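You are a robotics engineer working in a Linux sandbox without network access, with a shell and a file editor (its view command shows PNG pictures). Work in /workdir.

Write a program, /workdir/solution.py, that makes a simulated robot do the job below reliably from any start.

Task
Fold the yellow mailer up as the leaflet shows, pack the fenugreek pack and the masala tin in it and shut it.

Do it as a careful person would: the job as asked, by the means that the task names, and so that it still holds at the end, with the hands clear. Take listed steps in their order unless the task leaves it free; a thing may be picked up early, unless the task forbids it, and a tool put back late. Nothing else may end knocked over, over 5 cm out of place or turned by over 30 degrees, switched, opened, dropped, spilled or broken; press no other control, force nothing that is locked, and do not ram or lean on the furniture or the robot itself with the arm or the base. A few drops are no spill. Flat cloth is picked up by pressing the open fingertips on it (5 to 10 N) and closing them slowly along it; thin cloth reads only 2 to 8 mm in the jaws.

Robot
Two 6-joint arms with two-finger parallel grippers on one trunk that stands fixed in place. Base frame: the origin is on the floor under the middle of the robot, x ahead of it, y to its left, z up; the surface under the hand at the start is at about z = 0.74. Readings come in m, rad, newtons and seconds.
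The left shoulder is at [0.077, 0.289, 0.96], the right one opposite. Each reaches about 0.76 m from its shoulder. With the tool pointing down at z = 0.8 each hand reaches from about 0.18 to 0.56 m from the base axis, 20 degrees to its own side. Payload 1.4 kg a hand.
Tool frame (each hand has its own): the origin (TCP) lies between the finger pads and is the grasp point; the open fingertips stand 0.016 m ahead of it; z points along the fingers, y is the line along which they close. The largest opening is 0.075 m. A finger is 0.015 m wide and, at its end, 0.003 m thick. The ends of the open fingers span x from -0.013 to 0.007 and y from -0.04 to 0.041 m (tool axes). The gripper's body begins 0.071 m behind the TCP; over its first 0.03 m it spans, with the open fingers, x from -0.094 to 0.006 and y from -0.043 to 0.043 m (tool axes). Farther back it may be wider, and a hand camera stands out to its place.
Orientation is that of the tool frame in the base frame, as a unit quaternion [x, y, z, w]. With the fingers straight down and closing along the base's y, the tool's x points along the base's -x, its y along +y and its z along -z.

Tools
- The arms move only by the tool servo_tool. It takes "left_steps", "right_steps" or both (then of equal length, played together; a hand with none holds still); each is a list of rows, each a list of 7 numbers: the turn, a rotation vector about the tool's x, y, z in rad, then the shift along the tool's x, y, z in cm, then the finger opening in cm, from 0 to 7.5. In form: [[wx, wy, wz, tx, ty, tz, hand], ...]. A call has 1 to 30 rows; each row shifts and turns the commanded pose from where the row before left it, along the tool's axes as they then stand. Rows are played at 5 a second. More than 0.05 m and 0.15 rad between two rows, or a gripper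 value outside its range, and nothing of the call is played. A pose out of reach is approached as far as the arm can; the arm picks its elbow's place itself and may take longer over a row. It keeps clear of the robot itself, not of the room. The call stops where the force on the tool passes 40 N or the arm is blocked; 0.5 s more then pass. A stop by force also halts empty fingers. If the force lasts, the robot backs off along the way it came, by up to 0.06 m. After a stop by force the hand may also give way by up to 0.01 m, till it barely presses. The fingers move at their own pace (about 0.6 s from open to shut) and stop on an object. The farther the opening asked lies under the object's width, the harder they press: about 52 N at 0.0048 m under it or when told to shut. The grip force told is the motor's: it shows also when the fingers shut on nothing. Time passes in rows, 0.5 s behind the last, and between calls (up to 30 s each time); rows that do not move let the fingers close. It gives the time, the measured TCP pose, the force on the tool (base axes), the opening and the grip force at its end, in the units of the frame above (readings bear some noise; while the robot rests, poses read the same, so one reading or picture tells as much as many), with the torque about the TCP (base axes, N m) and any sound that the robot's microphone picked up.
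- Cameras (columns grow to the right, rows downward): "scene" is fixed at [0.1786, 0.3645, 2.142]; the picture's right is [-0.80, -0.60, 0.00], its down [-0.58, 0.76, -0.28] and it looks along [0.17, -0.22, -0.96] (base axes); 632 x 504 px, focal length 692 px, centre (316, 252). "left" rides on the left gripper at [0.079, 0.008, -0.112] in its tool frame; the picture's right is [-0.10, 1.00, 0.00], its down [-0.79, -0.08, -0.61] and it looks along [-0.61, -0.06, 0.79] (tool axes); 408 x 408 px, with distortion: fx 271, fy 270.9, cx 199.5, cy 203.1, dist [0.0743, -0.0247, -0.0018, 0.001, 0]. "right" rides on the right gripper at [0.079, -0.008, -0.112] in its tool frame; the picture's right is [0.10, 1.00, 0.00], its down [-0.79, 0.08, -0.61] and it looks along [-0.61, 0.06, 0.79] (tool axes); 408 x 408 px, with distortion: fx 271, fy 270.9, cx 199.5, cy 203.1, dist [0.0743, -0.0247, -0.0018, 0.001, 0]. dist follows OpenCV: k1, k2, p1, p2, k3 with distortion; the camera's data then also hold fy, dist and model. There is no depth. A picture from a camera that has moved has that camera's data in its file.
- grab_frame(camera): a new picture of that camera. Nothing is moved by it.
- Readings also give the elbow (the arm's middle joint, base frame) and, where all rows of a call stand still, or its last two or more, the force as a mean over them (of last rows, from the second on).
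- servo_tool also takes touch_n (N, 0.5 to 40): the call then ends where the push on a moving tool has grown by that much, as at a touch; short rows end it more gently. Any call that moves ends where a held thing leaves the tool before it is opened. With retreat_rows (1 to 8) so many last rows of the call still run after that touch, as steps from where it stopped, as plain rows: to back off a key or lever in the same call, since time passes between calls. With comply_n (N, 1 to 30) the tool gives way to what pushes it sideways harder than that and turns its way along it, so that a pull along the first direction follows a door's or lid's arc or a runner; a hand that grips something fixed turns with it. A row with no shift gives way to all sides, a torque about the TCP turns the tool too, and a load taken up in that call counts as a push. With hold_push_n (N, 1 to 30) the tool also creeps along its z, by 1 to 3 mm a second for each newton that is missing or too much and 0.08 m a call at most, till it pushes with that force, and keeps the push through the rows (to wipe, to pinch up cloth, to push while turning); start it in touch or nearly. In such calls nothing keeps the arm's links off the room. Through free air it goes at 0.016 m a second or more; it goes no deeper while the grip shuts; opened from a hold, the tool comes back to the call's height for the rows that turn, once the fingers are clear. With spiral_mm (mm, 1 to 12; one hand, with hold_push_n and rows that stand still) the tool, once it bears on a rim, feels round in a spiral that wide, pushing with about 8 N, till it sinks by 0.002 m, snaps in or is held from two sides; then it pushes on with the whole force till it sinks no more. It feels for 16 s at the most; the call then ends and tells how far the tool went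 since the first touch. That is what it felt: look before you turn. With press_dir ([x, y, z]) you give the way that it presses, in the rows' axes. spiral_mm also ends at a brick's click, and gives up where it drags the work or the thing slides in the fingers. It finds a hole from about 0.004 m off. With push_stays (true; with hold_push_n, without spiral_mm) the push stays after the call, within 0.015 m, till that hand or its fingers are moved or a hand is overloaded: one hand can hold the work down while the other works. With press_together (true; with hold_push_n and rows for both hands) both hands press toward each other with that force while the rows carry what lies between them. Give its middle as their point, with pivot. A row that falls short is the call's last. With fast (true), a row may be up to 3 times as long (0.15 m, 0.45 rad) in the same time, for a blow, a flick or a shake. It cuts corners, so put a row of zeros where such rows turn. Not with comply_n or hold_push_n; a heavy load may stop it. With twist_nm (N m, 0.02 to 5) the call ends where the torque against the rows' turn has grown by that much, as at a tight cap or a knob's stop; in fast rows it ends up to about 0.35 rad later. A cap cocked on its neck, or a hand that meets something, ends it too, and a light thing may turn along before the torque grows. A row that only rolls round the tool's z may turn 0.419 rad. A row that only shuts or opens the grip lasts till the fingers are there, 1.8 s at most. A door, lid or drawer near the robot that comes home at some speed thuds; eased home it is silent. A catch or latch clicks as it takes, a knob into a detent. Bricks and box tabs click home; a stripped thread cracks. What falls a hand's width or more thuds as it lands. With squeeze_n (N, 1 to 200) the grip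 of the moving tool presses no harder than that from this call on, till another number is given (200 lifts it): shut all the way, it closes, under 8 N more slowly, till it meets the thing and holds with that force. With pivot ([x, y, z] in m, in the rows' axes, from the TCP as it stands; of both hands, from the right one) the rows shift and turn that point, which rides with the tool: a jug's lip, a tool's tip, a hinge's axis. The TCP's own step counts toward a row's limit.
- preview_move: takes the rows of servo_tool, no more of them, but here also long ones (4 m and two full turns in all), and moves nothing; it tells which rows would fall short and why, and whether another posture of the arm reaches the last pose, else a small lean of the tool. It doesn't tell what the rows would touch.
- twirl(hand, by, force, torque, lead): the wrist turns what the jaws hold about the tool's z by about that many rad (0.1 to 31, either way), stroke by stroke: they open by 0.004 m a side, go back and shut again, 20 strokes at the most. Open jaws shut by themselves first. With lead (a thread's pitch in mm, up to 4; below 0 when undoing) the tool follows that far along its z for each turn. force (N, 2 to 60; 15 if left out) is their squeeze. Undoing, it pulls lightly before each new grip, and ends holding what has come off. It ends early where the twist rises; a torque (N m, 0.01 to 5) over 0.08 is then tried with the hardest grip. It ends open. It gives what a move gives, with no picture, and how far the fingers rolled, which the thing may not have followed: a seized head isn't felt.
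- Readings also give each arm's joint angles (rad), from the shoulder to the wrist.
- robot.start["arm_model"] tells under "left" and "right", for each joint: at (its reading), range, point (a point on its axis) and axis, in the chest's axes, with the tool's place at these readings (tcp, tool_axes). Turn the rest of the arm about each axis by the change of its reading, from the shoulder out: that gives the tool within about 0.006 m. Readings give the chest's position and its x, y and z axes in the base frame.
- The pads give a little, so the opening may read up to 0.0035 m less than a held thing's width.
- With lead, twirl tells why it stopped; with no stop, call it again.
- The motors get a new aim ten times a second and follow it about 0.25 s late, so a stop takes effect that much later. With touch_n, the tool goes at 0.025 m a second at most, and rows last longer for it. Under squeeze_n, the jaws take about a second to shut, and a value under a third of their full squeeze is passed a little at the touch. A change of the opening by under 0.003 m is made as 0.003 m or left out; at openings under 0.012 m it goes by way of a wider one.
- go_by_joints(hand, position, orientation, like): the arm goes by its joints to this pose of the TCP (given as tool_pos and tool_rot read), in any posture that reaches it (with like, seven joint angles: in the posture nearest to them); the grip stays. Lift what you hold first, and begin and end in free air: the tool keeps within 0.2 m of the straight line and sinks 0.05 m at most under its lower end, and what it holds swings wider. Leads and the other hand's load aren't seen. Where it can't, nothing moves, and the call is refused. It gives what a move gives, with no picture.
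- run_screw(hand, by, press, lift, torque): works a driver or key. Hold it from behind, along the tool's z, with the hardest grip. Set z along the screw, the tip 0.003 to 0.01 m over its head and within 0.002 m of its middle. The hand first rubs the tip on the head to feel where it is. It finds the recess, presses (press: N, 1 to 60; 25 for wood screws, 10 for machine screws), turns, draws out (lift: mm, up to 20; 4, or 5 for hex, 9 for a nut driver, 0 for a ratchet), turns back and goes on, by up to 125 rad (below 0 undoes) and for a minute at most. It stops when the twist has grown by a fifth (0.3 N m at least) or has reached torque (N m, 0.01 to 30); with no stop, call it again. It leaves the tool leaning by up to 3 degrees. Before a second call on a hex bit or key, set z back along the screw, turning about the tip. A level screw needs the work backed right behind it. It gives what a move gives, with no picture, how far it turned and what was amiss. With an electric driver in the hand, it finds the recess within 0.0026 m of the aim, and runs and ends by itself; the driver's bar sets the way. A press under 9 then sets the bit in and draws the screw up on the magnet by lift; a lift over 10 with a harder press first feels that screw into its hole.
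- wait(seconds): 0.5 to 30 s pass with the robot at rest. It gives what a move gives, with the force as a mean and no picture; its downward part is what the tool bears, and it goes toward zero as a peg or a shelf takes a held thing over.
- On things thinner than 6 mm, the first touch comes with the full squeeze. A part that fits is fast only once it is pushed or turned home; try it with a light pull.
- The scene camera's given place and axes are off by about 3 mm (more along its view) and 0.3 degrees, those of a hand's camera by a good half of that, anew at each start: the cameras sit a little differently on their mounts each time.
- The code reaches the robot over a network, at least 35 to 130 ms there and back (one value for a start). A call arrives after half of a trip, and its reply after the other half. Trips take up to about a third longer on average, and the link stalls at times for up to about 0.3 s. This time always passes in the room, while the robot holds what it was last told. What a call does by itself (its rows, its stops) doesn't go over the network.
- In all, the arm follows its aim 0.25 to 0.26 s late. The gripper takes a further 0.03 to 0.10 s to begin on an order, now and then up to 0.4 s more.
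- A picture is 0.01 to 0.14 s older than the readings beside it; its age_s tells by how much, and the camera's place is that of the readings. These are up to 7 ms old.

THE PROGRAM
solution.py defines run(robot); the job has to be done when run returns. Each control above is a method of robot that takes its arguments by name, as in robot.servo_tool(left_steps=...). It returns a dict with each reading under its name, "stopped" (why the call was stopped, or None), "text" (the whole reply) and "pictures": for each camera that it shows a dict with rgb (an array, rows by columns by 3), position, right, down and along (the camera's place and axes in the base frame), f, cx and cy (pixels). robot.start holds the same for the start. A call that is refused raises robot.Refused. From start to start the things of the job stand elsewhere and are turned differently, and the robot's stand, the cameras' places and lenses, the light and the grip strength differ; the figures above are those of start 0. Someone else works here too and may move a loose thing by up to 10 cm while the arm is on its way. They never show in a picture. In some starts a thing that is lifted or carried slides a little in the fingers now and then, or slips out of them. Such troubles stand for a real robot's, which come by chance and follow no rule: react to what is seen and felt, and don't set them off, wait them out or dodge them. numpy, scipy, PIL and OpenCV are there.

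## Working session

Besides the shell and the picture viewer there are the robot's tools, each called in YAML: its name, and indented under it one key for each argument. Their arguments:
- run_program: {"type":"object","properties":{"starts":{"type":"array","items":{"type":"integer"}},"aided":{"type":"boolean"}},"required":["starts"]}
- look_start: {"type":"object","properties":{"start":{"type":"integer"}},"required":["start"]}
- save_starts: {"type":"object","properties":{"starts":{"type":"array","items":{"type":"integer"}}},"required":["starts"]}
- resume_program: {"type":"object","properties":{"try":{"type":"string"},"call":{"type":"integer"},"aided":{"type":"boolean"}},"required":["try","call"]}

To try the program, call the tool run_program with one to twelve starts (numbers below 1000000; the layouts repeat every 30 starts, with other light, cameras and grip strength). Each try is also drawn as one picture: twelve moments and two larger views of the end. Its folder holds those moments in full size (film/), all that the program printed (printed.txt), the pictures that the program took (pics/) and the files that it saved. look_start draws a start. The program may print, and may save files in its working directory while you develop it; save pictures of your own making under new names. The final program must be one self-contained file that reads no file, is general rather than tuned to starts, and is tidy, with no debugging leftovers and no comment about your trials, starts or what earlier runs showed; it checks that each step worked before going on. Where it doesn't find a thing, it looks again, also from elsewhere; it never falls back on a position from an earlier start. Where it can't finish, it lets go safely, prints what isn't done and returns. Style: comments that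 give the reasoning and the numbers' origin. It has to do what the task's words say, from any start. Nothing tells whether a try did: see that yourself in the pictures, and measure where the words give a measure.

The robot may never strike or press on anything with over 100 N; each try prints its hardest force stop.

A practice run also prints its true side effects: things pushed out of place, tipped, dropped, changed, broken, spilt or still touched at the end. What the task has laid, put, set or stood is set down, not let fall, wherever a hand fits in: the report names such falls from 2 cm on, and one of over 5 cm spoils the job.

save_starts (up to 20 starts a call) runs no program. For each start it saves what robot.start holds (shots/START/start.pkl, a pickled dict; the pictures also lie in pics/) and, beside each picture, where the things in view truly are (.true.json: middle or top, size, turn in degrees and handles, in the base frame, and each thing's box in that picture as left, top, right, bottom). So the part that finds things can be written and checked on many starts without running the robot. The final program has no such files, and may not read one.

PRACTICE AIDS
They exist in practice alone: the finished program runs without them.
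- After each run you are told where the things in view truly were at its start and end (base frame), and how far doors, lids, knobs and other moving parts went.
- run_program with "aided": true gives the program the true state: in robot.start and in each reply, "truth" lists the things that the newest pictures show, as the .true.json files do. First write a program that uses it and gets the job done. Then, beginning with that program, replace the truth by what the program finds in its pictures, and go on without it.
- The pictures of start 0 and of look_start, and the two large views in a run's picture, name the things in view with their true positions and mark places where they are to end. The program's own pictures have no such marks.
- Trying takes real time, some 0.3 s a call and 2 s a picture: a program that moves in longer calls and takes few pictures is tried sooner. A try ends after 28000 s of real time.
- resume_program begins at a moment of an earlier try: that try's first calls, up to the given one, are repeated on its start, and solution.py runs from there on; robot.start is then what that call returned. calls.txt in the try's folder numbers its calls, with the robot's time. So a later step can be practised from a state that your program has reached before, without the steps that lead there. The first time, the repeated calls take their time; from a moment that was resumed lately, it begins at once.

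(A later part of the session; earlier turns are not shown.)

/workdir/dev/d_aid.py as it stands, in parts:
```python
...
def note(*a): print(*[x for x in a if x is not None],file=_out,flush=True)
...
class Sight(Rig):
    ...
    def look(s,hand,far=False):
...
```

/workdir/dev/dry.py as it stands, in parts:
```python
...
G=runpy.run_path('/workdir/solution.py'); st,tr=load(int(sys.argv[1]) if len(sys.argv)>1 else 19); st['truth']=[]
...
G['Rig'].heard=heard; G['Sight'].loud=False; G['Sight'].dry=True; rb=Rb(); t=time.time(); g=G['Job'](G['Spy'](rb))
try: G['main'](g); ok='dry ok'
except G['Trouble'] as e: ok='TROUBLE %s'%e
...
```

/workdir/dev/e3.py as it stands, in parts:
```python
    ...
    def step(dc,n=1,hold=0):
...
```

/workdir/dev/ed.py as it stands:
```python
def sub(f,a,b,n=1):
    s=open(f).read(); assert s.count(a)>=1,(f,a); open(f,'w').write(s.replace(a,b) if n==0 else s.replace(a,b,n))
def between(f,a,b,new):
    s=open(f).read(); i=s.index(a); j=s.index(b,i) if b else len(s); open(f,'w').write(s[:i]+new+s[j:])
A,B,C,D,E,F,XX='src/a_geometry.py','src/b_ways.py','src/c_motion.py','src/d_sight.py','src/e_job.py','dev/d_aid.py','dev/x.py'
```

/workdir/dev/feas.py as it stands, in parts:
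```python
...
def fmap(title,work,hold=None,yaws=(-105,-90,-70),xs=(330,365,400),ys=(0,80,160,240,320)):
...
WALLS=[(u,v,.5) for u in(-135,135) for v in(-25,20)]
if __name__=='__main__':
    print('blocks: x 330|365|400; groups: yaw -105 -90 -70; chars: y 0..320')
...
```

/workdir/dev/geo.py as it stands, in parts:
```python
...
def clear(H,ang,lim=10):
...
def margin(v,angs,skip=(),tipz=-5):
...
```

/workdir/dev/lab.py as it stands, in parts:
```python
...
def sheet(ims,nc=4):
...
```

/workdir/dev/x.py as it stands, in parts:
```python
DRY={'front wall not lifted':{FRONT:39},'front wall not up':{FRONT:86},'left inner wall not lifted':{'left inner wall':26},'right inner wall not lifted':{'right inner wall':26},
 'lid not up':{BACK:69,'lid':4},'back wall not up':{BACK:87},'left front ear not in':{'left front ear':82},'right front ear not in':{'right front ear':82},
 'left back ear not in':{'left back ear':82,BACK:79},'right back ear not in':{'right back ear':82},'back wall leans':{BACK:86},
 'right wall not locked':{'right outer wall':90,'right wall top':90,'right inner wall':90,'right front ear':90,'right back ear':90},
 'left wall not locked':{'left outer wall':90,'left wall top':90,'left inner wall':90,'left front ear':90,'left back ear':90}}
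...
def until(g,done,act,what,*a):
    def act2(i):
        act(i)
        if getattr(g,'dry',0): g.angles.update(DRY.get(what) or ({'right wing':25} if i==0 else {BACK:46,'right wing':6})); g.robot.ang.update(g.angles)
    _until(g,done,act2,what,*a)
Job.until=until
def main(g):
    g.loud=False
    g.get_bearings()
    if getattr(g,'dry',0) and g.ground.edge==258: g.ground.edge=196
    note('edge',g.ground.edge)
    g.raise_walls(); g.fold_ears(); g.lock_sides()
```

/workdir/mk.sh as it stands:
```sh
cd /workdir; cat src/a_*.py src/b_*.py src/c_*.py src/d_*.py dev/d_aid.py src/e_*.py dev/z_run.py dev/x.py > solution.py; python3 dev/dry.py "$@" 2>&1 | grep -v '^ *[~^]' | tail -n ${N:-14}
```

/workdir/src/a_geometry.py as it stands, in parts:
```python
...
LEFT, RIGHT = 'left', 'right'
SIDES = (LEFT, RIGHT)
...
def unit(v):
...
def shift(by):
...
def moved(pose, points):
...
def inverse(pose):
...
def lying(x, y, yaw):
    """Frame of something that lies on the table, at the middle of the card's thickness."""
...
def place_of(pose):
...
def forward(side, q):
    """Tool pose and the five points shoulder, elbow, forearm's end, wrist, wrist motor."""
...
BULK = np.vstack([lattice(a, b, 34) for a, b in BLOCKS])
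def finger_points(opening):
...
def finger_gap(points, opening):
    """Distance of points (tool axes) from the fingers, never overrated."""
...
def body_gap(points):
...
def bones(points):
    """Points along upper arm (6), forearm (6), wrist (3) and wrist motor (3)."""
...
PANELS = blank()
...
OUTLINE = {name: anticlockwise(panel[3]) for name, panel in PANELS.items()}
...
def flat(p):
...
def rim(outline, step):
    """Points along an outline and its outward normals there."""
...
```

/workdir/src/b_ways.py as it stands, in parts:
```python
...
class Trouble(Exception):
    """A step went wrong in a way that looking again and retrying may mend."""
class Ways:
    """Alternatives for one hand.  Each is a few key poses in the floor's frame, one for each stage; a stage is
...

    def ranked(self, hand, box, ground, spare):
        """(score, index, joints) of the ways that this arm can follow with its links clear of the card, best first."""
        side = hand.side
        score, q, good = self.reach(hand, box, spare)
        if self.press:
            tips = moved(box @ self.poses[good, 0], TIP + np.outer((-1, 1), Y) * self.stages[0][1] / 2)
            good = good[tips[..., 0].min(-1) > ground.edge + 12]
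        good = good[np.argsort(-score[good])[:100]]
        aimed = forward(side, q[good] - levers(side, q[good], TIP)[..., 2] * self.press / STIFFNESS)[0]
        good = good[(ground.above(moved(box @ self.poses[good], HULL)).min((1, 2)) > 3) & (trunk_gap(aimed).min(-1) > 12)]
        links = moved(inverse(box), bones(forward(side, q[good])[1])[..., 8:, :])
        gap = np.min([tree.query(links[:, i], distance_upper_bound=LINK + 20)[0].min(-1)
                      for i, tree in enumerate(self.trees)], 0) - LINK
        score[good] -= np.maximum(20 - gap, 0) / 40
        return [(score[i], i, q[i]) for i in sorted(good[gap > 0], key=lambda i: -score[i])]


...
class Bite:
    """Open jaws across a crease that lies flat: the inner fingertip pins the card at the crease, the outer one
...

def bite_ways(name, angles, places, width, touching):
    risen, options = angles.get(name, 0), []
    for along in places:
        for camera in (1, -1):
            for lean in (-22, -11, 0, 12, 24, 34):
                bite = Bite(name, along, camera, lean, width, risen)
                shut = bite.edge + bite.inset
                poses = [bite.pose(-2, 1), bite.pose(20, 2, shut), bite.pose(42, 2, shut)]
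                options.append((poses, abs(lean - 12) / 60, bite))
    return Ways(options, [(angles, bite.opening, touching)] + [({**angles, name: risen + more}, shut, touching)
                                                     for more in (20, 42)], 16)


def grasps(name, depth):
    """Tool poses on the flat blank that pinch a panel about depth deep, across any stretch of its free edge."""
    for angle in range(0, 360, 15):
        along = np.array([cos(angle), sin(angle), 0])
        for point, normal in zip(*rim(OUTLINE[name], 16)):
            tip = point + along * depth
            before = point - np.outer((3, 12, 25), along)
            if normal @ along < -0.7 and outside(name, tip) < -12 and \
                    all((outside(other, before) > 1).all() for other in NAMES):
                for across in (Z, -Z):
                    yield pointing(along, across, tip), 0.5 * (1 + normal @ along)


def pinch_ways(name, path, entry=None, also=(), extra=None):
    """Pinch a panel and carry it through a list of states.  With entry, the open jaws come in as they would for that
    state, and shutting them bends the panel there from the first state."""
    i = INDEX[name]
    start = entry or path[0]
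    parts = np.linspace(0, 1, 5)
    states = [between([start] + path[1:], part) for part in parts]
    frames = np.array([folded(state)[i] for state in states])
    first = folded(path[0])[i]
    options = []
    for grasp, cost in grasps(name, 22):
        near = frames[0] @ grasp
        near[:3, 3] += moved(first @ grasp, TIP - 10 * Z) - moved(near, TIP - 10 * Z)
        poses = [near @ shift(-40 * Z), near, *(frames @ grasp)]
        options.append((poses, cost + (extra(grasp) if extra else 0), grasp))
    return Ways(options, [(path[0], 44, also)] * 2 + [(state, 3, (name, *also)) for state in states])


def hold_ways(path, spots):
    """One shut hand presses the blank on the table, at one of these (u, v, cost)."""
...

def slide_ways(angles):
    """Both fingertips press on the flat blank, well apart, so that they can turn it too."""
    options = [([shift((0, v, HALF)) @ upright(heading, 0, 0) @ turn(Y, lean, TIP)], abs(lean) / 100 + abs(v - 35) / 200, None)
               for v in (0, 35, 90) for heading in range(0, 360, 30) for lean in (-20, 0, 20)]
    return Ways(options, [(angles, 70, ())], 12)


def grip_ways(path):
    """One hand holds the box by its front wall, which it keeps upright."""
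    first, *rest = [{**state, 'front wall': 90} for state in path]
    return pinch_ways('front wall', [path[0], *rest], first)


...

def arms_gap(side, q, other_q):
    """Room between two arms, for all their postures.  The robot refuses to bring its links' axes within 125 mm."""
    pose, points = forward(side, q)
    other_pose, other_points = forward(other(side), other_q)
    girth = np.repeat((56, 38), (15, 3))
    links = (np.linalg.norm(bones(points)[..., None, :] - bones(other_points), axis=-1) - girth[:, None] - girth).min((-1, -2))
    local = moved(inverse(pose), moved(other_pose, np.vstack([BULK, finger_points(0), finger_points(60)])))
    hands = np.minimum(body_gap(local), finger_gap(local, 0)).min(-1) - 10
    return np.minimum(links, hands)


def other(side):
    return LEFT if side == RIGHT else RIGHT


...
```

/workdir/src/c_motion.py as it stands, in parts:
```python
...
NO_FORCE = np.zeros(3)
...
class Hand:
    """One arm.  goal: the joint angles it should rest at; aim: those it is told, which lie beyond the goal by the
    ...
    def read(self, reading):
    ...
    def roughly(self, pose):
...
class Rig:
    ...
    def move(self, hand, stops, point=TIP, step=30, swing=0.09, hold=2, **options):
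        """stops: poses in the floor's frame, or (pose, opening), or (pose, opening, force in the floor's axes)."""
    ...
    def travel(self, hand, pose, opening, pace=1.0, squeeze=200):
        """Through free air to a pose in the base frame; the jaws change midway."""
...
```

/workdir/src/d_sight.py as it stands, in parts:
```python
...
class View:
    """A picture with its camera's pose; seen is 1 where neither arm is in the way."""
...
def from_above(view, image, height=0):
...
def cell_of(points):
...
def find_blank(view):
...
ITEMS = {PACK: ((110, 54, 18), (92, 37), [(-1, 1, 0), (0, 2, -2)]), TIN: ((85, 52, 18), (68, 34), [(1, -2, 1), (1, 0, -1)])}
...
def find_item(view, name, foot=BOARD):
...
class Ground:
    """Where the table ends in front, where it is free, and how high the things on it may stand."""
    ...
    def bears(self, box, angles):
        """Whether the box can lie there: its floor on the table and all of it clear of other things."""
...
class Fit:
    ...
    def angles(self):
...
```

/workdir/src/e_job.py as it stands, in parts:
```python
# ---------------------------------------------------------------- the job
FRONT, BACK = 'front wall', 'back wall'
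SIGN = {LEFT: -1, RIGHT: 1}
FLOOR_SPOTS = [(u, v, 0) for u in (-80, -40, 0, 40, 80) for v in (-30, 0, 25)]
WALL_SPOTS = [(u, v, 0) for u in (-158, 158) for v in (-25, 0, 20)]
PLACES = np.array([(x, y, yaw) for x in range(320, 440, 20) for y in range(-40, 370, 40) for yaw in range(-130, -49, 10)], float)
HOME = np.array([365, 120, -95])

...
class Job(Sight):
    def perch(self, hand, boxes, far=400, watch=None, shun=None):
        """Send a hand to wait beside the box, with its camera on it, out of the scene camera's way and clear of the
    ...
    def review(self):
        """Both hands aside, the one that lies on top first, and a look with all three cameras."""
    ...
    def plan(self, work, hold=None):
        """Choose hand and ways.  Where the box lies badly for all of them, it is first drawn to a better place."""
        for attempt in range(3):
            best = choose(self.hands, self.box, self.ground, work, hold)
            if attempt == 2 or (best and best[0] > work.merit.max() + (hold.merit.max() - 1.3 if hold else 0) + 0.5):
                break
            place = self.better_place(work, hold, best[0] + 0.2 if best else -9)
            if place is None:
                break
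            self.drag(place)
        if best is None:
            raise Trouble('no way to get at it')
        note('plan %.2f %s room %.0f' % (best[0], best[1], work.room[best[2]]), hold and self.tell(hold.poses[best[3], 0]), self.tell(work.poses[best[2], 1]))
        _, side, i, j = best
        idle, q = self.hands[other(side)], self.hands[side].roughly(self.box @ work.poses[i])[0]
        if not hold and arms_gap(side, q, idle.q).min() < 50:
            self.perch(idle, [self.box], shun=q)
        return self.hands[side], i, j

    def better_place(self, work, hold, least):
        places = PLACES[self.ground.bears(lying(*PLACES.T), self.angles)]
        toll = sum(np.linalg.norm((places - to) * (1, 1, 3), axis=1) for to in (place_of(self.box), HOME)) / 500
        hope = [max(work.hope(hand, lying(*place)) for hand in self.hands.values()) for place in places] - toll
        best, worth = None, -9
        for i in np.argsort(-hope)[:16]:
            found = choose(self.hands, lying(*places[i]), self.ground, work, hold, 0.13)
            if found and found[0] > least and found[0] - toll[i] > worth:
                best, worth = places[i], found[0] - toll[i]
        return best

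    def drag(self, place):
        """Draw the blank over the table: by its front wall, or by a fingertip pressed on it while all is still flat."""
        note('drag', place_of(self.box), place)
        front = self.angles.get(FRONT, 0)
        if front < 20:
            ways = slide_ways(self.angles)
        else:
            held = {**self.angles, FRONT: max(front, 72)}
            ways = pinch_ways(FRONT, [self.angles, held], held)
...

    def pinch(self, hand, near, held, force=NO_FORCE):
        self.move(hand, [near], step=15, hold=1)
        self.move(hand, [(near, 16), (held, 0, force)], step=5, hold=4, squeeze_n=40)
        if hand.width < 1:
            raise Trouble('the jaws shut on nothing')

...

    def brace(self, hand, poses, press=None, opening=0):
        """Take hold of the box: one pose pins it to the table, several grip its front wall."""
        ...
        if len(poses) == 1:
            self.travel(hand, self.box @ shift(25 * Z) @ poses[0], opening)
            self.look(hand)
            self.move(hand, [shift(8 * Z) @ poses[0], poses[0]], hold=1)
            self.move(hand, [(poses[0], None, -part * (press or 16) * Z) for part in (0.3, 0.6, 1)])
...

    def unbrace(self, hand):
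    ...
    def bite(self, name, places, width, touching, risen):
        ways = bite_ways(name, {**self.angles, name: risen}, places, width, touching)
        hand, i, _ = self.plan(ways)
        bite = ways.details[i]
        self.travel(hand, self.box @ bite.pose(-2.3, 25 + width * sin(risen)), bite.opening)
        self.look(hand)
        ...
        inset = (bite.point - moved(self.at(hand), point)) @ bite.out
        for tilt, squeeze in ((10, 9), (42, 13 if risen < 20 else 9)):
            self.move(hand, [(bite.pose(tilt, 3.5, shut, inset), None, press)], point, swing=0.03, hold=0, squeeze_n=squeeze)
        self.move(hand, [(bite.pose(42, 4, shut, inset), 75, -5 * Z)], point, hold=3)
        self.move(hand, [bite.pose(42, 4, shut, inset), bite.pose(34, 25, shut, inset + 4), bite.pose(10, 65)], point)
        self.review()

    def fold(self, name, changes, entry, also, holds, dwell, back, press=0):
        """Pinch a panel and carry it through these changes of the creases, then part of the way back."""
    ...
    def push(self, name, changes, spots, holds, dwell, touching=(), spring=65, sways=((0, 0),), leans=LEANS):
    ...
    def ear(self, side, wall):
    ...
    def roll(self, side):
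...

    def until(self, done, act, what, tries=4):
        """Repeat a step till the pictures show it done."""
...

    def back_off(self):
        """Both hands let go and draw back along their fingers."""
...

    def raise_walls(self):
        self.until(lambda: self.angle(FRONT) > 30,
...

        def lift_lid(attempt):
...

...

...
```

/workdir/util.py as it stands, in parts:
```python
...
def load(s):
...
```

```bash
cd /workdir; python3 - <<'EOF'
exec(open('dev/ed.py').read())
between(B,"def arms_gap","def other(","""CORE = np.array([(-44, 0, -130), (-44, 0, -80), (-22, 0, -30), (0, 0, 0), (30, 0, -120), (85, 0, -120.)])
GIRTH = np.r_[[52] * 15, [41] * 3, 48, 57, 47, 22, 22, 22]
APART = GIRTH[:, None] + GIRTH
APART[-len(CORE):, -len(CORE):] = -99
SKIN = np.vstack([BULK, finger_points(0), finger_points(60)])


def arms_gap(side, q, other_q):
    \"\"\"Room between two arms, for all their postures.  The girths include the margin that the robot keeps.\"\"\"
    pose, points = forward(side, q)
    other_pose, other_points = forward(other(side), other_q)
    mine = np.concatenate([bones(points), moved(pose, CORE)], -2)
    links = np.linalg.norm(mine[..., None, :] - np.vstack([bones(other_points), moved(other_pose, CORE)]), axis=-1) - APART
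    local = moved(inverse(pose), moved(other_pose, SKIN))
    return np.minimum(links.min((-1, -2)), np.minimum(body_gap(local), finger_gap(local, 0)).min(-1) - 10)


""")
between(B,"def slide_ways","def grip_ways","")
between(B,"def bite_ways","def grasps","""def bite_ways(name, angles, places, width, touching, tilt):
    risen, options = angles.get(name, 0), []
    for along in places:
        for camera in (1, -1):
            for lean in (-22, -11, 0, 12, 24, 34):
                bite = Bite(name, along, camera, lean, width, risen)
                shut = bite.edge + bite.inset
                poses = [bite.pose(-2, 1), bite.pose(tilt / 2, 2, shut), bite.pose(tilt, 2, shut)]
                options.append((poses, abs(lean - 12) / 60, bite))
    return Ways(options, [(angles, bite.opening, touching)] + [({**angles, name: risen + more}, shut, touching)
                                                               for more in (tilt / 2, tilt)], 16)


""")
sub(E,"""        ways = bite_ways(name, {**self.angles, name: risen}, places, width, touching)
        hand, i, _ = self.plan(ways)
        bite = ways.details[i]
""","""        ways = bite_ways(name, {**self.angles, name: risen}, places, width, touching, 42)
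        hand, i, _ = self.plan(ways)
        bite, most = ways.details[i], 42
        for tilt in (50, 58, 66):
            ways = bite_ways(name, {**self.angles, name: risen}, places, width, touching, tilt)
            found = ways.ranked(hand, self.box, self.ground, 0.08)
            if found and arms_gap(hand.side, found[0][2], self.hands[other(hand.side)].q).min() > 30:
                bite, most = ways.details[found[0][1]], tilt
        note('tilt', most)
""")
sub(E,"((10, 9), (42, 13 if","((10, 9), (most, 13 if")
sub(E,"[(bite.pose(42, 4, shut, inset), 75, -5 * Z)]","[(bite.pose(most, 4, shut, inset), 75, -5 * Z)]")
sub(E,"[bite.pose(42, 4, shut, inset), bite.pose(34, 25, shut, inset + 4), bite.pose(10, 65)]","[bite.pose(most, 4, shut, inset), bite.pose(0.7 * most, 25, shut, inset + 4), bite.pose(10, 65)]")
sub(E,"for x in range(320, 440, 20)","for x in range(320, 490, 20)")
between(E,"    def drag(self","    def pinch(self",'''    def carrier(self, ways, goal):
        """The best (hand, way) that can draw the box from where it lies to a goal, or None."""
        found = []
        for side, hand in self.hands.items():
            there = {i: (score, q) for score, i, q in ways.ranked(hand, lying(*goal), self.ground, 0.08, 999)}
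            found += [(score + there[i][0], side, i) for score, i, q in ways.ranked(hand, self.box, self.ground, 0.08, 999)
                      if i in there and abs(q - there[i][1]).max() < 2]
        return found and (self.hands[max(found)[1]], ways.poses[max(found)[2]])

    def drag(self, place):
        """Draw the box over the table: by its front wall if that stands, else by a fingertip pressed on its floor,
        which cannot turn it."""
        note('drag', place_of(self.box), place)
        start, front = place_of(self.box), self.angles.get(FRONT, 0)
        held = {**self.angles, FRONT: max(front, 72)}
        pinches = front > 25 and pinch_ways(FRONT, [self.angles, held], held)
        presses = hold_ways([self.angles] * 2, [(0, 0, 0), (-50, 0, 0.2), (50, 0, 0.2)])
        for ways, share in ((pinches, 1), (pinches, 0.6), (presses, (1, 1, 0)), (pinches, 0.3), (presses, (0.5, 0.5, 0))):
            goal = start + (place - start) * share
            found = ways and abs(goal - start).max() > 8 and self.ground.bears(lying(*goal), self.angles) and self.carrier(ways, goal)
            if found:
                break
        else:
            raise Trouble('no way to draw the blank along')
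        hand, poses = found
        ends = np.array([self.box, lying(*goal)])
        self.perch(self.hands[other(hand.side)], ends, shun=hand.roughly(ends @ poses[-1])[0])
        self.brace(hand, poses, 12 if ways is presses else 0)
        steps = [inverse(self.box) @ lying(*p) for p in np.linspace(start, goal, 4)]
        force = 7 * unit(steps[-1][:3, 3]) - 12 * Z if ways is presses else NO_FORCE
        self.move(hand, [(step @ poses[-1], 0, force) for step in steps], step=16, swing=0.06)
        self.box = lying(*goal)
        self.unbrace(hand)
        self.review()

''')
sub(E,"""        places = PLACES[self.ground.bears(lying(*PLACES.T), self.angles)]
""","""        places = PLACES
        if self.angles.get(FRONT, 0) <= 25:
            places = np.unique(PLACES * (1, 1, 0) + place_of(self.box) * Z, axis=0)
        places = places[self.ground.bears(lying(*places.T), self.angles)]
""")
sub(E,"def brace(self, hand, poses, press=None, opening=0):","def brace(self, hand, poses, press=None):")
sub(E,"self.travel(hand, self.box @ shift(25 * Z) @ poses[0], opening)\n            self.look(hand)\n","self.travel(hand, self.box @ shift(25 * Z) @ poses[0], 0)\n")
sub(B,"def ranked(self, hand, box, ground, spare):","def ranked(self, hand, box, ground, spare, most=100):")
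sub(B,"[:100]]\n        aimed","[:most]]\n        aimed")
EOF
N=70 sh mk.sh 19 | grep -v '^plan\|tilt'
cat > dev/maps.py <<'EOF'
import sys,re
src=open('/workdir/dev/dry.py').read()
exec(src[:src.index("try: G['main']")])
J=G['Job']; OPS=[]; _n=G['note']; cur=['']
class Free:
    edge=0
    def above(s,p): return p[...,2]*0+99
def plan(s,work,hold=None,_p=J.plan):
    OPS.append((open('out.txt').read().split('-- ')[-1].split('\n')[0],work,hold,dict(s.angles))); return _p(s,work,hold)
J.plan=plan
try: G['main'](g)
except G['Trouble'] as e: print(e)
H={h:G['Hand'](h,st) for h in G['SIDES']}; M={}
xs,ys,yaws=(340,380,420,460),(0,80,160,240,320),(-130,-115,-100,-85,-70,-55)
print('blocks x',xs,'groups yaw',yaws,'chars y',ys)
pat=sys.argv[2] if len(sys.argv)>2 else ''
extra=[('drag %d'%f,G['pinch_ways']('front wall',[{'front wall':f},{'front wall':max(f,72)}],{'front wall':max(f,72)}),None,0) for f in(36,79)]
for name,work,hold,_ in OPS+extra:
    if not re.search(pat,name): continue
    thr=work.merit.max()+(hold.merit.max()-1.3 if hold else 0)+.5
    f=lambda b:'.' if b is None else (str.upper if b[0]>thr else str.lower)(b[1][0])
    print('%-16s'%''.join(w[:4] for w in name.split()),' | '.join(' '.join(''.join(f(G['choose'](H,G['lying'](x,y,yaw),Free(),work,hold)) for y in ys) for yaw in yaws) for x in xs),flush=True)
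EOF
time python3 dev/maps.py 19
```

```text
edge 196
-- front wall not lifted 0
-- front wall not up 0
drag [348.  84. -92.] [380. 160. -50.]
TROUBLE no way to draw the blank along
-- front wall not up 1
drag [348.  84. -92.] [380. 160. -50.]
TROUBLE no way to draw the blank along
TROUBLE front wall not up 69 s sim, 4 s cpu
front wall not up
blocks x (340, 380, 420, 460) groups yaw (-130, -115, -100, -85, -70, -55) chars y (0, 80, 160, 240, 320)
fronwallnotlift0 RlLLL RlLLL .llll ..lll LLLLL LLLLL | RRlLL RRlLL RRlLL LLLLL LLLLL LLLLL | RRrLL RRrlL rrlll lllll LLLLl LLLLL | RRrlL Rrrll rrr.l llll. lLlll LLLLl
fronwallnotup0   r..ll ..... ..... ..... ..... lllll | RR.LL RR.lL Rrr.l LLrl. LLLLl LLLLL | RRrlL RRRRl RRRR. LLl.. LLLl. LLLLl | RRRrL RRRR. RRR.. l.... LLLl. LLLLl
fronwallnotup1   r..ll ..... ..... ..... ..... lllll | RR.lL Rr..l Rrr.. lrl.. LLLl. LLLLL | RRrlL RRRRl RRRr. Ll... LLll. LLLL. | RRRrl RRRR. RR... ..... LLL.. LLLll
drag36           LLLLL LLLLL ..... ..... rllll RRRRR | LLLLL LLLLL RLLLL LLLLL LLLLL RRRRR | LLLLL LLLLL LLLLL LLLRL LLLRL LLLLL | LLLLL LLLLL LLLLL LLLLL LLLLL LLLLL
drag79           LLLLL LLLLL RRLLL LLLLL LLLLL LLLLL | LLLLL LLLLL LLLLL LLLLL LLLLL LLLLL | LLLLL LLLLL LLLLL LLLLL LLLLL LLLLL | LLLLL LLLLL LLLLL LLLLL LLLLL LLLLL
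real	0m9.333s
user	0m9.073s
sys	0m0.160s
```

```bash
cd /workdir; cat > dev/t.py <<'EOF'
exec(open('/workdir/dev/lab.py').read())
from util import load
import json
ims=[]
for s in range(30):
    st,tr=load(s); H={h:Hand(h,st) for h in SIDES}; v=View(st['pictures']['scene'],H.values()); t=tr.get('yellow mailer'); p=find_blank(v)[1]
    gr=Ground(v,lying(*p),[find_item(v,n)[1] for n in ITEMS]); lf=[k for k in tr if 'leaf' in k or 'card' in k]
    fl=moved(lying(*p),flat(rim(OUTLINE['flap'],8)[0][:,:2])); fl=fl[fl[:,0].argsort()[-12:]]
    free=next((d for d in range(0,200,4) if gr.margin[cell_of(fl+d*X)].min()<1),200)
    print(s,'%d %d %d'%tuple(p),'edge %d'%gr.edge,'free+x',free,end=' | ' if s%3<2 else '\n')
    if p[0]<365:
        im=from_above(v,v.picture['rgb'])[...,::-1].copy(); im[gr.margin<1,2]=255; ims.append(cv2.resize(im[::-1,::-1][:,40:300],None,fx=1.5,fy=1.5))
sheet(ims)
print(json.dumps({k:t for k,t in load(13)[1].items() if 'mailer' not in k})[:900])
EOF
python3 dev/t.py
```

```text
0 400 164 -64 edge 244 free+x 72 | 1 360 192 -80 edge 184 free+x 28 | 2 320 228 -112 edge 150 free+x 16
3 400 68 -68 edge 244 free+x 36 | 4 472 100 -76 edge 304 free+x 16 | 5 372 44 -112 edge 244 free+x 108
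6 452 148 -124 edge 248 free+x 16 | 7 388 96 -112 edge 248 free+x 60 | 8 436 284 -68 edge 244 free+x 28
9 348 132 -128 edge 160 free+x 24 | 10 504 192 -64 edge 300 free+x 16 | 11 328 124 -76 edge 188 free+x 68
12 460 96 -76 edge 288 free+x 20 | 13 292 248 -92 edge 164 free+x 28 | 14 420 340 -96 edge 244 free+x 16
15 388 128 -68 edge 244 free+x 64 | 16 396 268 -88 edge 200 free+x 16 | 17 488 208 -24 edge 300 free+x 164
18 444 172 -80 edge 248 free+x 24 | 19 348 84 -92 edge 258 free+x 20 | 20 372 152 -120 edge 188 free+x 48
21 496 276 -88 edge 288 free+x 16 | 22 404 208 -104 edge 204 free+x 12 | 23 416 184 -104 edge 244 free+x 28
24 400 148 -96 edge 244 free+x 24 | 25 356 96 -92 edge 192 free+x 24 | 26 340 184 -92 edge 160 free+x 16
27 376 168 -72 edge 196 free+x 32 | 28 448 192 -72 edge 248 free+x 20 | 29 304 156 -88 edge 196 free+x 16
{"fenugreek pack": {"name": "fenugreek pack", "centre": [0.415, -0.17, 0.758], "size": [0.11, 0.054, 0.018], "yaw": 179.0, "tilt": 0, "foot_top_z": [0.749, 0.767], "box": [378, 203, 407, 259]}, "masala tin": {"name": "masala tin", "centre": [0.416, -0.076, 0.758], "size": [0.085, 0.052, 0.018], "yaw": 179.0, "tilt": 0, "foot_top_z": [0.749, 0.767], "box": [332, 207, 360, 250]}, "yellow t-shirt": {"name": "yellow t-shirt", "centre": [0.533, -0.391, 0.772], "corners": [[0.432, -0.34, 0.744], [0.58, -0.509, 0.748], [0.632, -0.435, 0.742], [0.462, -0.291, 0.743]], "top_z": 0.851, "own_corners": [[0.454, -0.395, 0.741], [0.526, -0.387, 0.741], [0.582, -0.489, 0.741], [0.478, -0.314, 0.741]], "lies_open": 0.21, "neck": [0.617, -0.414, 0.745], "box": [451, 133, 556, 227]}}
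```

View /workdir/v/a.png

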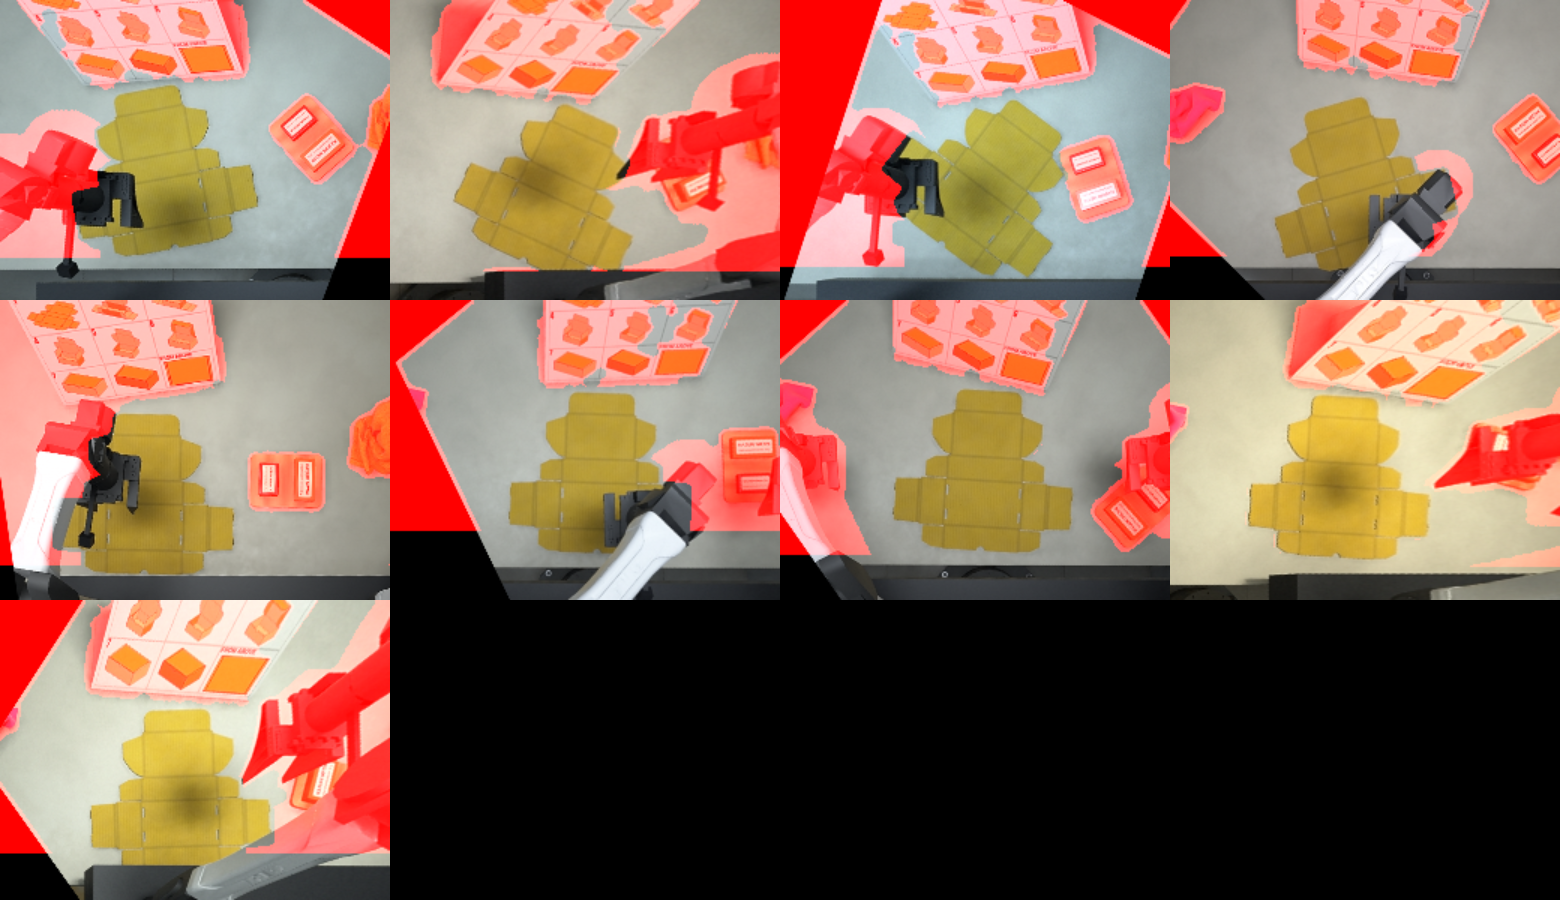

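```bash
cd /workdir; sed -i 's/^xs,ys,yaws=.*/xs,ys,yaws=(300,340,380,420),(0,80,160,240,320),(-130,-115,-100,-85,-70,-55)/' dev/maps.py; time python3 dev/maps.py 0
```

```text
back wall leans
blocks x (300, 340, 380, 420) groups yaw (-130, -115, -100, -85, -70, -55) chars y (0, 80, 160, 240, 320)
fronwallnotlift0 rllll lllll ..... ..... ..... rllll | RlLLL RlLLL .llll ..lll LLLLL LLLLL | RRlLL RRlLL RRlLL LLLLL LLLLL LLLLL | RRrLL RRrlL rrlll lllll LLLLl LLLLL
fronwallnotup0   ...ll ..... ..... ..... ..... ..... | r..ll ..... ..... ..... ..... lllll | RR.LL RR.lL Rrr.l LLrl. LLLLl LLLLL | RRrlL RRRRl RRRR. LLl.. LLLl. LLLLl
leftinnewallnotlift0 LLLLL LLLLL LLLLL lLLLL lllll ....l | LLLLL LLLLL LLLLL LLLLL llllL lllll | LLLLL LLLLL LLLLL LLLLL lLLLL llllL | LLLLL LLLLL LLLLL LLLLL LLLLL .lLLL
righinnewallnotlift0 ..... ..... rllll RrLLL RRLLL RRLLL | ..... r.lll RlLLL RRLLL RRLLL RRLLL | rllll rLLLL RLLLL RRLLL RRLLL RRlLL | .LLLL RLLLL RLLLL RRLLL RRlLL RRrLL
lidnotlift0      rlLLL rlLLL rlLLL rlLLL rlLLL lLLLL | rlLLL rlLLL rllLL rllLL rllLL rlLLL | .llLL rllLL rlllL r.lll r.lll r.lll | .llll ..lll ..lll ..lll ...ll ...ll
lidnotlift1      ..... ..RRR RRR.r ..... ..... ..... | ..... .rRRR rr... ..... ..... ..... | .RRRR RRRRR ..... ..... ..... ..... | rRRRR RRRR. ..... ..... ..... .....
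lidnotup0        RRRRr RRRRr rrrrl lllll lllll LLlll | RRRRR rRRrr rrrrl lllll lllll LLlll | RRRRR rrrrr rrrrl lllll lllll Lllll | RRRRr rrrrl rrr.l llll. lllll lllll
backwallnotup0   ..... RRRRR RRRRr lrrrr Ll... ll... | RRRrr RRRRR RRRRR lrrr. Ll... LLl.. | RRRRR RRRRR RRRRR l.... Ll... LLl.. | RRRRR RRRRR RRRR. ..... Ll... LLl..
leftfronearnotin0 l.... lllll lllll ....l ..... ..... | lllll LLLll lllll lllll ..... ..... | LLlll lLLll lllll lllll lllll ..... | LLLll lLLll lllll lllll lllll lllll
leftbackearnotin0 ..... l..l. lllll .llll ...ll ..... | ll... lllll lllll lllll lllll ....l | lll.. llll. lllll lllll lllll lllll | ..... llll. lllll lllll lllll lllll
righfronearnotin0 ..... ..... ..... rrrrr rRrrr rrrrr | ..... ..... ..... rrrrr RRRrR RRRrr | ..... rrrr. rrrrr RRRRR RRRRr RRRrr | rrrr. rrrrr rRRRr rRRRr RRrRR RRRrr
righbackearnotin0 ..... ..... rr... rrrrr .rrrr ....r | ..... ..... rrrr. rrrrr rrrrr rrrr. | .rr.. rrrrr rrrrr rrrrr rrrrr rrr.. | rrrr. rrrrr rrrrr rrrrr rrrr. rrr..
backwalllean0    ...rR ....r ....r ..... ..... ..... | ...RR .l..r ..... ..... ..... ..... | .l.rR ....r ..... ..... ..... .r... | ...rR ....r ..... ..... ..... r....
backwalllean1    ..... ..... ..... ..... ..... ..... | ..... ..... ..... ..... ..... ..... | ..... ..... ..... ..... ..... ..... | ....r ..... ..... ..... ..... .....
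drag36           lllll ....l ..... ..... ..... rrlll | LLLLL LLLLL ..... ..... rllll RRRRR | LLLLL LLLLL RLLLL LLLLL LLLLL RRRRR | LLLLL LLLLL LLLLL LLLRL LLLRL LLLLL
drag79           LLLLL RLLLL ll... ..... RRRRR RRLLL | LLLLL LLLLL RRLLL LLLLL LLLLL LLLLL | LLLLL LLLLL LLLLL LLLLL LLLLL LLLLL | LLLLL LLLLL LLLLL LLLLL LLLLL LLLLL
real	2m27.975s
user	2m21.041s
sys	0m5.860s
```

```bash
cd /workdir; cat > dev/t.py <<'EOF'
exec(open('/workdir/dev/feas.py').read().replace("__name__=='__main__'","0"))
FW='front wall'; BW='back wall'; K=dict(xs=(300,340,380,420,480),yaws=(-115,-90,-65))
def tr(t,f,**k):
    try: fmap(t,f(),**{**K,**k})
    except Trouble as e: print(t,e)
for n in ('left inner wall','right inner wall'):
    for a,e in((22,60),(22,75),(30,85)): tr('%s %d %d'%(n[:7],a,e),lambda:pinch_ways(n,[{n:a},{n:e}],{n:e},(n.replace('inner wall','wall top'),)))
for e in(72,85): tr('FW 36 %d'%e,lambda:pinch_ways(FW,[{FW:36,BW:46},{FW:e,BW:46}],{FW:e,BW:46}))
tr('wing 22 60',lambda:pinch_ways('right wing',[{'right wing':22},{'right wing':60}],{'right wing':60},('lid',)))
for t in(42,58): tr('FW bite BW46 %d'%t,lambda:bite_ways(FW,{BW:46},(-60,-35,35,60),63,(FW,),t))
tr('FW twist BW46',lambda:pinch_ways(FW,[{FW:36,BW:46},{FW:135,BW:46}],{FW:70,BW:46}))
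tr('FW twist 85',lambda:pinch_ways(FW,[{FW:36,BW:46},{FW:135,BW:46}],{FW:85,BW:46}))
for n in ('left inner wall','right inner wall'): tr(n,lambda:bite_ways(n,{},(-8,8),62,(n,),58))
tr('yaw-24',lambda:bite_ways('left inner wall',{},(-8,8),62,('left inner wall',),42),yaws=(-24,))
EOF
python3 dev/t.py
```

```text
left in 22 60          n=58/None room 10 LLLLL  LLLLL  ...LL | LLLLL  LLLLL  LLLLL | LLLLL  LLLLL  LLLLL | LLLLl  LLLLL  LLLLL | LLLL.  LLLLL  LLLLL 0.0s
left in 22 75          n=70/None room 7 LLLLL  LLLLL  lllLL | LLLLL  LLLLL  LLLLL | LLLLL  LLLLL  LLLLL | LLLLL  LLLLL  LLLLL | LLLLL  LLLLL  LLLLL 0.0s
left in 30 85          n=70/None room 7 LLLLL  LLLLL  LLLLL | LLLLL  LLLLL  LLLLL | LLLLL  LLLLL  LLLLL | LLLLL  LLLLL  LLLLL | LLLLL  LLLLL  LLLLL 0.0s
right i 22 60          n=58/None room 10 .....  RRRRR  RRRRL | RRRRR  RRRRR  RRRRR | RRRRR  RRRLL  RRRRR | RRRRL  RRRLL  RRRRR | RRLLL  RRRRL  RRRRR 0.0s
right i 22 75          n=70/None room 7 rrrrr  RRRRL  RRRLL | RRRRR  RRLLL  RRRLL | RRRRR  RRLLL  RRRLL | RRRRR  RRLLL  RRRRL | RLLLL  RRRLL  RRRRL 0.0s
right i 30 85          n=70/None room 7 RRRRR  RRRLL  RRLLL | RRRRR  RLLLL  RRLLL | RRRRR  RLLLL  RRLLL | RRRRL  RRLLL  RRLLL | RLLLL  RLLLL  RRRLL 0.0s
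FW 36 72               n=104/None room 11 ....l  .....  ..... | LLLLL  .....  RLLLL | LLLLL  LLLRL  RRRRL | LLLLL  LLLRL  LLLLL | LLLLL  LLLLL  LLLLL 0.0s
FW 36 85               n=104/None room 8 ....l  .....  ..... | RLLLL  .....  LRRRR | LLLLL  LLLLL  RRRRR | LLRLL  LLLLL  LLLLL | LLLLL  LLLLL  LLLLL 0.0s
wing 22 60             n=40/None room 11 RRRRL  RRRLL  RRRLL | RRRRL  RRRLL  RRRLL | RRRRL  RRRLL  RRrLL | RRRRL  RRRLL  RR.lL | RRRRL  RRRlL  ..... 0.0s
FW bite BW46 42        n=48/None room 45 lllll  .....  r.lll | RLLLL  ..lll  LLLLL | RRLLL  LLLLL  LLLLL | RRrLL  lllll  LLLLL | Rrr.l  .....  LLLll 0.0s
FW bite BW46 58        n=48/None room 27 .....  .....  ..... | .....  .....  ..... | rrr..  .....  ll... | rrrr.  .....  l.... | rrr..  .....  l.... 0.0s
FW twist BW46          n=104/None room 11 .....  .....  ..... | .....  .....  ..... | RR...  .rr..  Ll... | RRRR.  .....  LL... | RRRR.  .....  LL... 0.0s
FW twist 85            n=104/None room 8 .....  .....  ..... | rr...  .....  lll.. | RRR..  .rR..  LL... | RRRRr  .....  Ll... | RRRR.  .....  Ll... 0.0s
left inner wall        n=24/None room 27 LLLLL  lLLLL  ..lll | LLLLL  LLLLL  ..llL | LLLLL  LLLLL  ..LLL | LLLLL  LLLLL  ..LLL | LLLLL  LLLLL  rlLLL 0.0s
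right inner wall       n=24/None room 27 .....  r.LLL  RRLLL | ..lll  RLLLL  RRLLL | .LLLL  RLLLL  RRLLL | .LLLL  RLLLL  RRlLL | lLLLL  RrLLL  RrrlL 0.0s
yaw-24                 n=24/None room 45 ..... | ..... | ..... | .llll | RrLLL 0.0s
```

```bash
cd /workdir; python3 - <<'EOF'
exec(open('dev/ed.py').read())
sub(E,"HOME = np.array([365, 120, -95])","HOME = np.array([400, 190, -113])")
sub(E,"for x in range(320, 490, 20) for y in range(-40, 370, 40) for yaw in range(-130, -49, 10)","for x in range(300, 490, 20) for y in range(-40, 370, 40) for yaw in range(-135, -50, 10)")
sub(E,"best[0] + 0.2 if best","best[0] + 0.45 if best")
sub(E,"if self.angles.get(FRONT, 0) <= 25:","if not self.handles():")
between(E,"    def drag(self","            goal = start",'''    def handles(self):
        """The panels that stand up far enough to be pinched, and the angle that the jaws bring them to."""
        names = [name for name in (FRONT,) if self.angle(name) > 28]
        if self.angle(FRONT) < 60:
            names += [side + ' inner wall' for side in SIDES if self.angle(side + ' inner wall', side + ' wall top') > 18]
        return [{name: max(self.angle(name), 75 if name == FRONT else 62)} for name in names]

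    def drag(self, place):
        """Draw the box over the table: by a wall that stands up, else by a fingertip pressed on its floor, which
        cannot turn it."""
        note('drag', place_of(self.box), place)
        start = place_of(self.box)
        pinches = [pinch_ways(name, [self.angles, {**self.angles, **held}], {**self.angles, **held}, (PANELS[name][0],))
                   for held in self.handles() for name in held]
        presses = hold_ways([self.angles] * 2, [(0, 0, 0), (-50, 0, 0.2), (50, 0, 0.2)])
        for ways, share in [(ways, share) for share in (1, 0.6) for ways in pinches] + [(presses, (1, 1, 0)), (presses, (0.5, 0.5, 0))]:
''')
sub(E,"found = ways and abs(goal","found = abs(goal")
between(E,"    def until(self","    def back_off",'''    def work_off(self, *steps):
        """Steps are (what, due, act, tries).  The first that is due is done, till the pictures show none due.  One that
        has just failed waits for the others, which may get the box into a better place."""
        tried, failed = dict.fromkeys([step[0] for step in steps], 0), set()
        while due := [step for step in steps if step[1]()]:
            left = [step for step in due if tried[step[0]] < step[3]]
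            if not left:
                raise Trouble(due[0][0])
            what, _, act, _ = min(left, key=lambda step: step[0] in failed)
            note('--', what, tried[what])
            tried[what] += 1
            try:
                self.attempt(what, act, tried[what] - 1)
                failed.clear()
            except Trouble as trouble:
                note('TROUBLE', trouble)
                failed.add(what)
                self.back_off()

    def attempt(self, what, act, count):
        act(count)

''')
between(E,"    def raise_walls",None,'''    def lift_lid(self, attempt):
        back = self.angle(BACK)
        self.fold(WING, [{WING: 56 - 14 * i, BACK: back + (100 - back) * i / 4} for i in (1, 2, 3, 4)], {WING: 55}, ('lid',),
                  FLOOR_SPOTS + [(u, v, 0.2) for u in (-135, 135) for v in (-25, 20)], 12, 0.5)

    def lean_back_wall(self, to, dwell, spring):
        self.push('lid', [{BACK: to}], [((u, v),) for u in (-78, 78) for v in (145, 170)], WALL_SPOTS, dwell,
                  (BACK, 'left wing', 'right wing'), spring, [(0, 0), (0, -20), (0, -40)] if to > 120 else [(0, 0)],
                  [(s * a, b) for s in (-1, 1) for a in (45, 55, 65, 75) for b in (-10, 0, 10, 20, 30)])

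    def raise_walls(self):
        angle = self.angle

        def start_side(side):
            names = side + ' inner wall', side + ' wall top'
            return f'{names[0]} not lifted', lambda: angle(*names) < 19, lambda _: self.bite(names[0], (-8, 8), 62, names, angle(*names)), 5

        self.work_off(
            start_side(LEFT), start_side(RIGHT),
            ('wing not lifted', lambda: angle(BACK) < 33 and angle(WING) < 19, lambda _: self.bite(WING, (199,), 54, (WING,), angle(WING)), 8),
            ('lid not lifted', lambda: angle(BACK) < 33 and angle(WING) >= 19, self.lift_lid, 4),
            ('front wall not lifted', lambda: angle(FRONT) < 31, lambda _: self.bite(FRONT, (-60, -35, 35, 60), 63, (FRONT,), angle(FRONT)), 7),
            ('front wall not up', lambda: 31 <= angle(FRONT) < 74, lambda attempt: self.fold(
                FRONT, [{FRONT: 135 + 3 * attempt}], {FRONT: max(80, angle(FRONT))}, (), None, 12, 0.1, 8), 3))
        self.work_off(
            ('lid not up', lambda: angle(BACK) < 58, lambda _: self.push(
                'flap', [{BACK: 130}], [((u, 275), (u, 262)) for u in (-60, -30, 0, 30, 60)], WALL_SPOTS, 12, ('lid',), 55), 3),
            ('back wall not up', lambda: 58 <= angle(BACK) < 83, lambda attempt: self.lean_back_wall(153 + 5 * attempt, 12, 65), 3))

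    def fold_ears(self):
        def fold_in(side, wall):
            name = f'{side} {wall.split()[0]} ear'
            return f'{name} not in', lambda: self.angle(name) < 70, lambda _: self.ear(side, wall), 4

        self.work_off(*(fold_in(side, wall) for side in SIDES for wall in (FRONT, BACK)))

    def lock_sides(self):
        def lock(side):
            return f'{side} wall not locked', lambda: self.angle(side + ' wall top', side + ' inner wall') < 165, lambda _: self.roll(side), 2

        self.work_off(('back wall leans', lambda: self.angle(BACK) < 82, lambda attempt: self.lean_back_wall(99 + 4 * attempt, 3, 99), 3),
                      lock(RIGHT), lock(LEFT))
''')
sub(E,"FRONT, BACK = 'front wall', 'back wall'","FRONT, BACK, WING = 'front wall', 'back wall', 'right wing'")
between(XX,"_until=","def main","""DRY.update({'wing not lifted':{WING:24},'lid not lifted':{BACK:46,WING:6}})
def attempt(g,what,act,i):
    act(i)
    if getattr(g,'dry',0): g.angles.update(DRY[what]); g.robot.ang.update(g.angles)
Job.attempt=attempt
""")
EOF
for s in 19 13; do N=99 sh mk.sh $s | grep -v '^plan\|tilt' | tr '\n' ';' | sed 's/not //g;s/  */ /g'; echo; done
```

```text
edge 196;-- left inner wall lifted 0;-- right inner wall lifted 0;-- wing lifted 0;drag [348. 84. -92.] [ 320. 160. -105.];-- lid lifted 0;-- front wall lifted 0;drag [ 320. 160. -105.] [ 360. 200. -135.];-- front wall up 0;drag [ 360. 200. -135.] [ 420. 160. -125.];-- lid up 0;drag [ 420. 160. -125.] [ 400. 160. -135.];-- back wall up 0;-- left front ear in 0; route [248 167 174 h-84 l52,31] room 99 body 200 finger 124 links 293 trunk 135 joint 105 arms 323; route [125 -20 26 h0 l-0,5] room 21 body 21 finger 37 links 26 trunk 75 joint 146 arms 79;TROUBLE no free way for the right arm;-- left back ear in 0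;drag [ 400. 160. -135.] [ 360. 120. -105.];-- left front ear in 1;-- right front ear in 0;drag [ 360. 120. -105.] [ 420. 160. -105.];-- right back ear in 0;-- back wall leans 0;-- right wall locked 0;drag [ 420. 160. -105.] [420. 160. -95.];-- left wall locked 0;dry ok 716 s sim, 45 s cpu;
edge 164.0;-- left inner wall lifted 0;-- right inner wall lifted 0;-- wing lifted 0;-- lid lifted 0;TROUBLE no way to get at it;-- front wall lifted 0;TROUBLE no way to get at it;-- lid lifted 1;TROUBLE no way to get at it;-- lid lifted 2;TROUBLE no way to get at it;-- lid lifted 3;TROUBLE no way to get at it;-- front wall lifted 1;TROUBLE no way to get at it;-- front wall lifted 2;TROUBLE no way to get at it;-- front wall lifted 3;TROUBLE no way to get at it;-- front wall lifted 4;TROUBLE no way to get at it;-- front wall lifted 5;TROUBLE no way to get at it;-- front wall lifted 6;TROUBLE no way to get at it;TROUBLE lid lifted 176 s sim, 6 s cpu;
```

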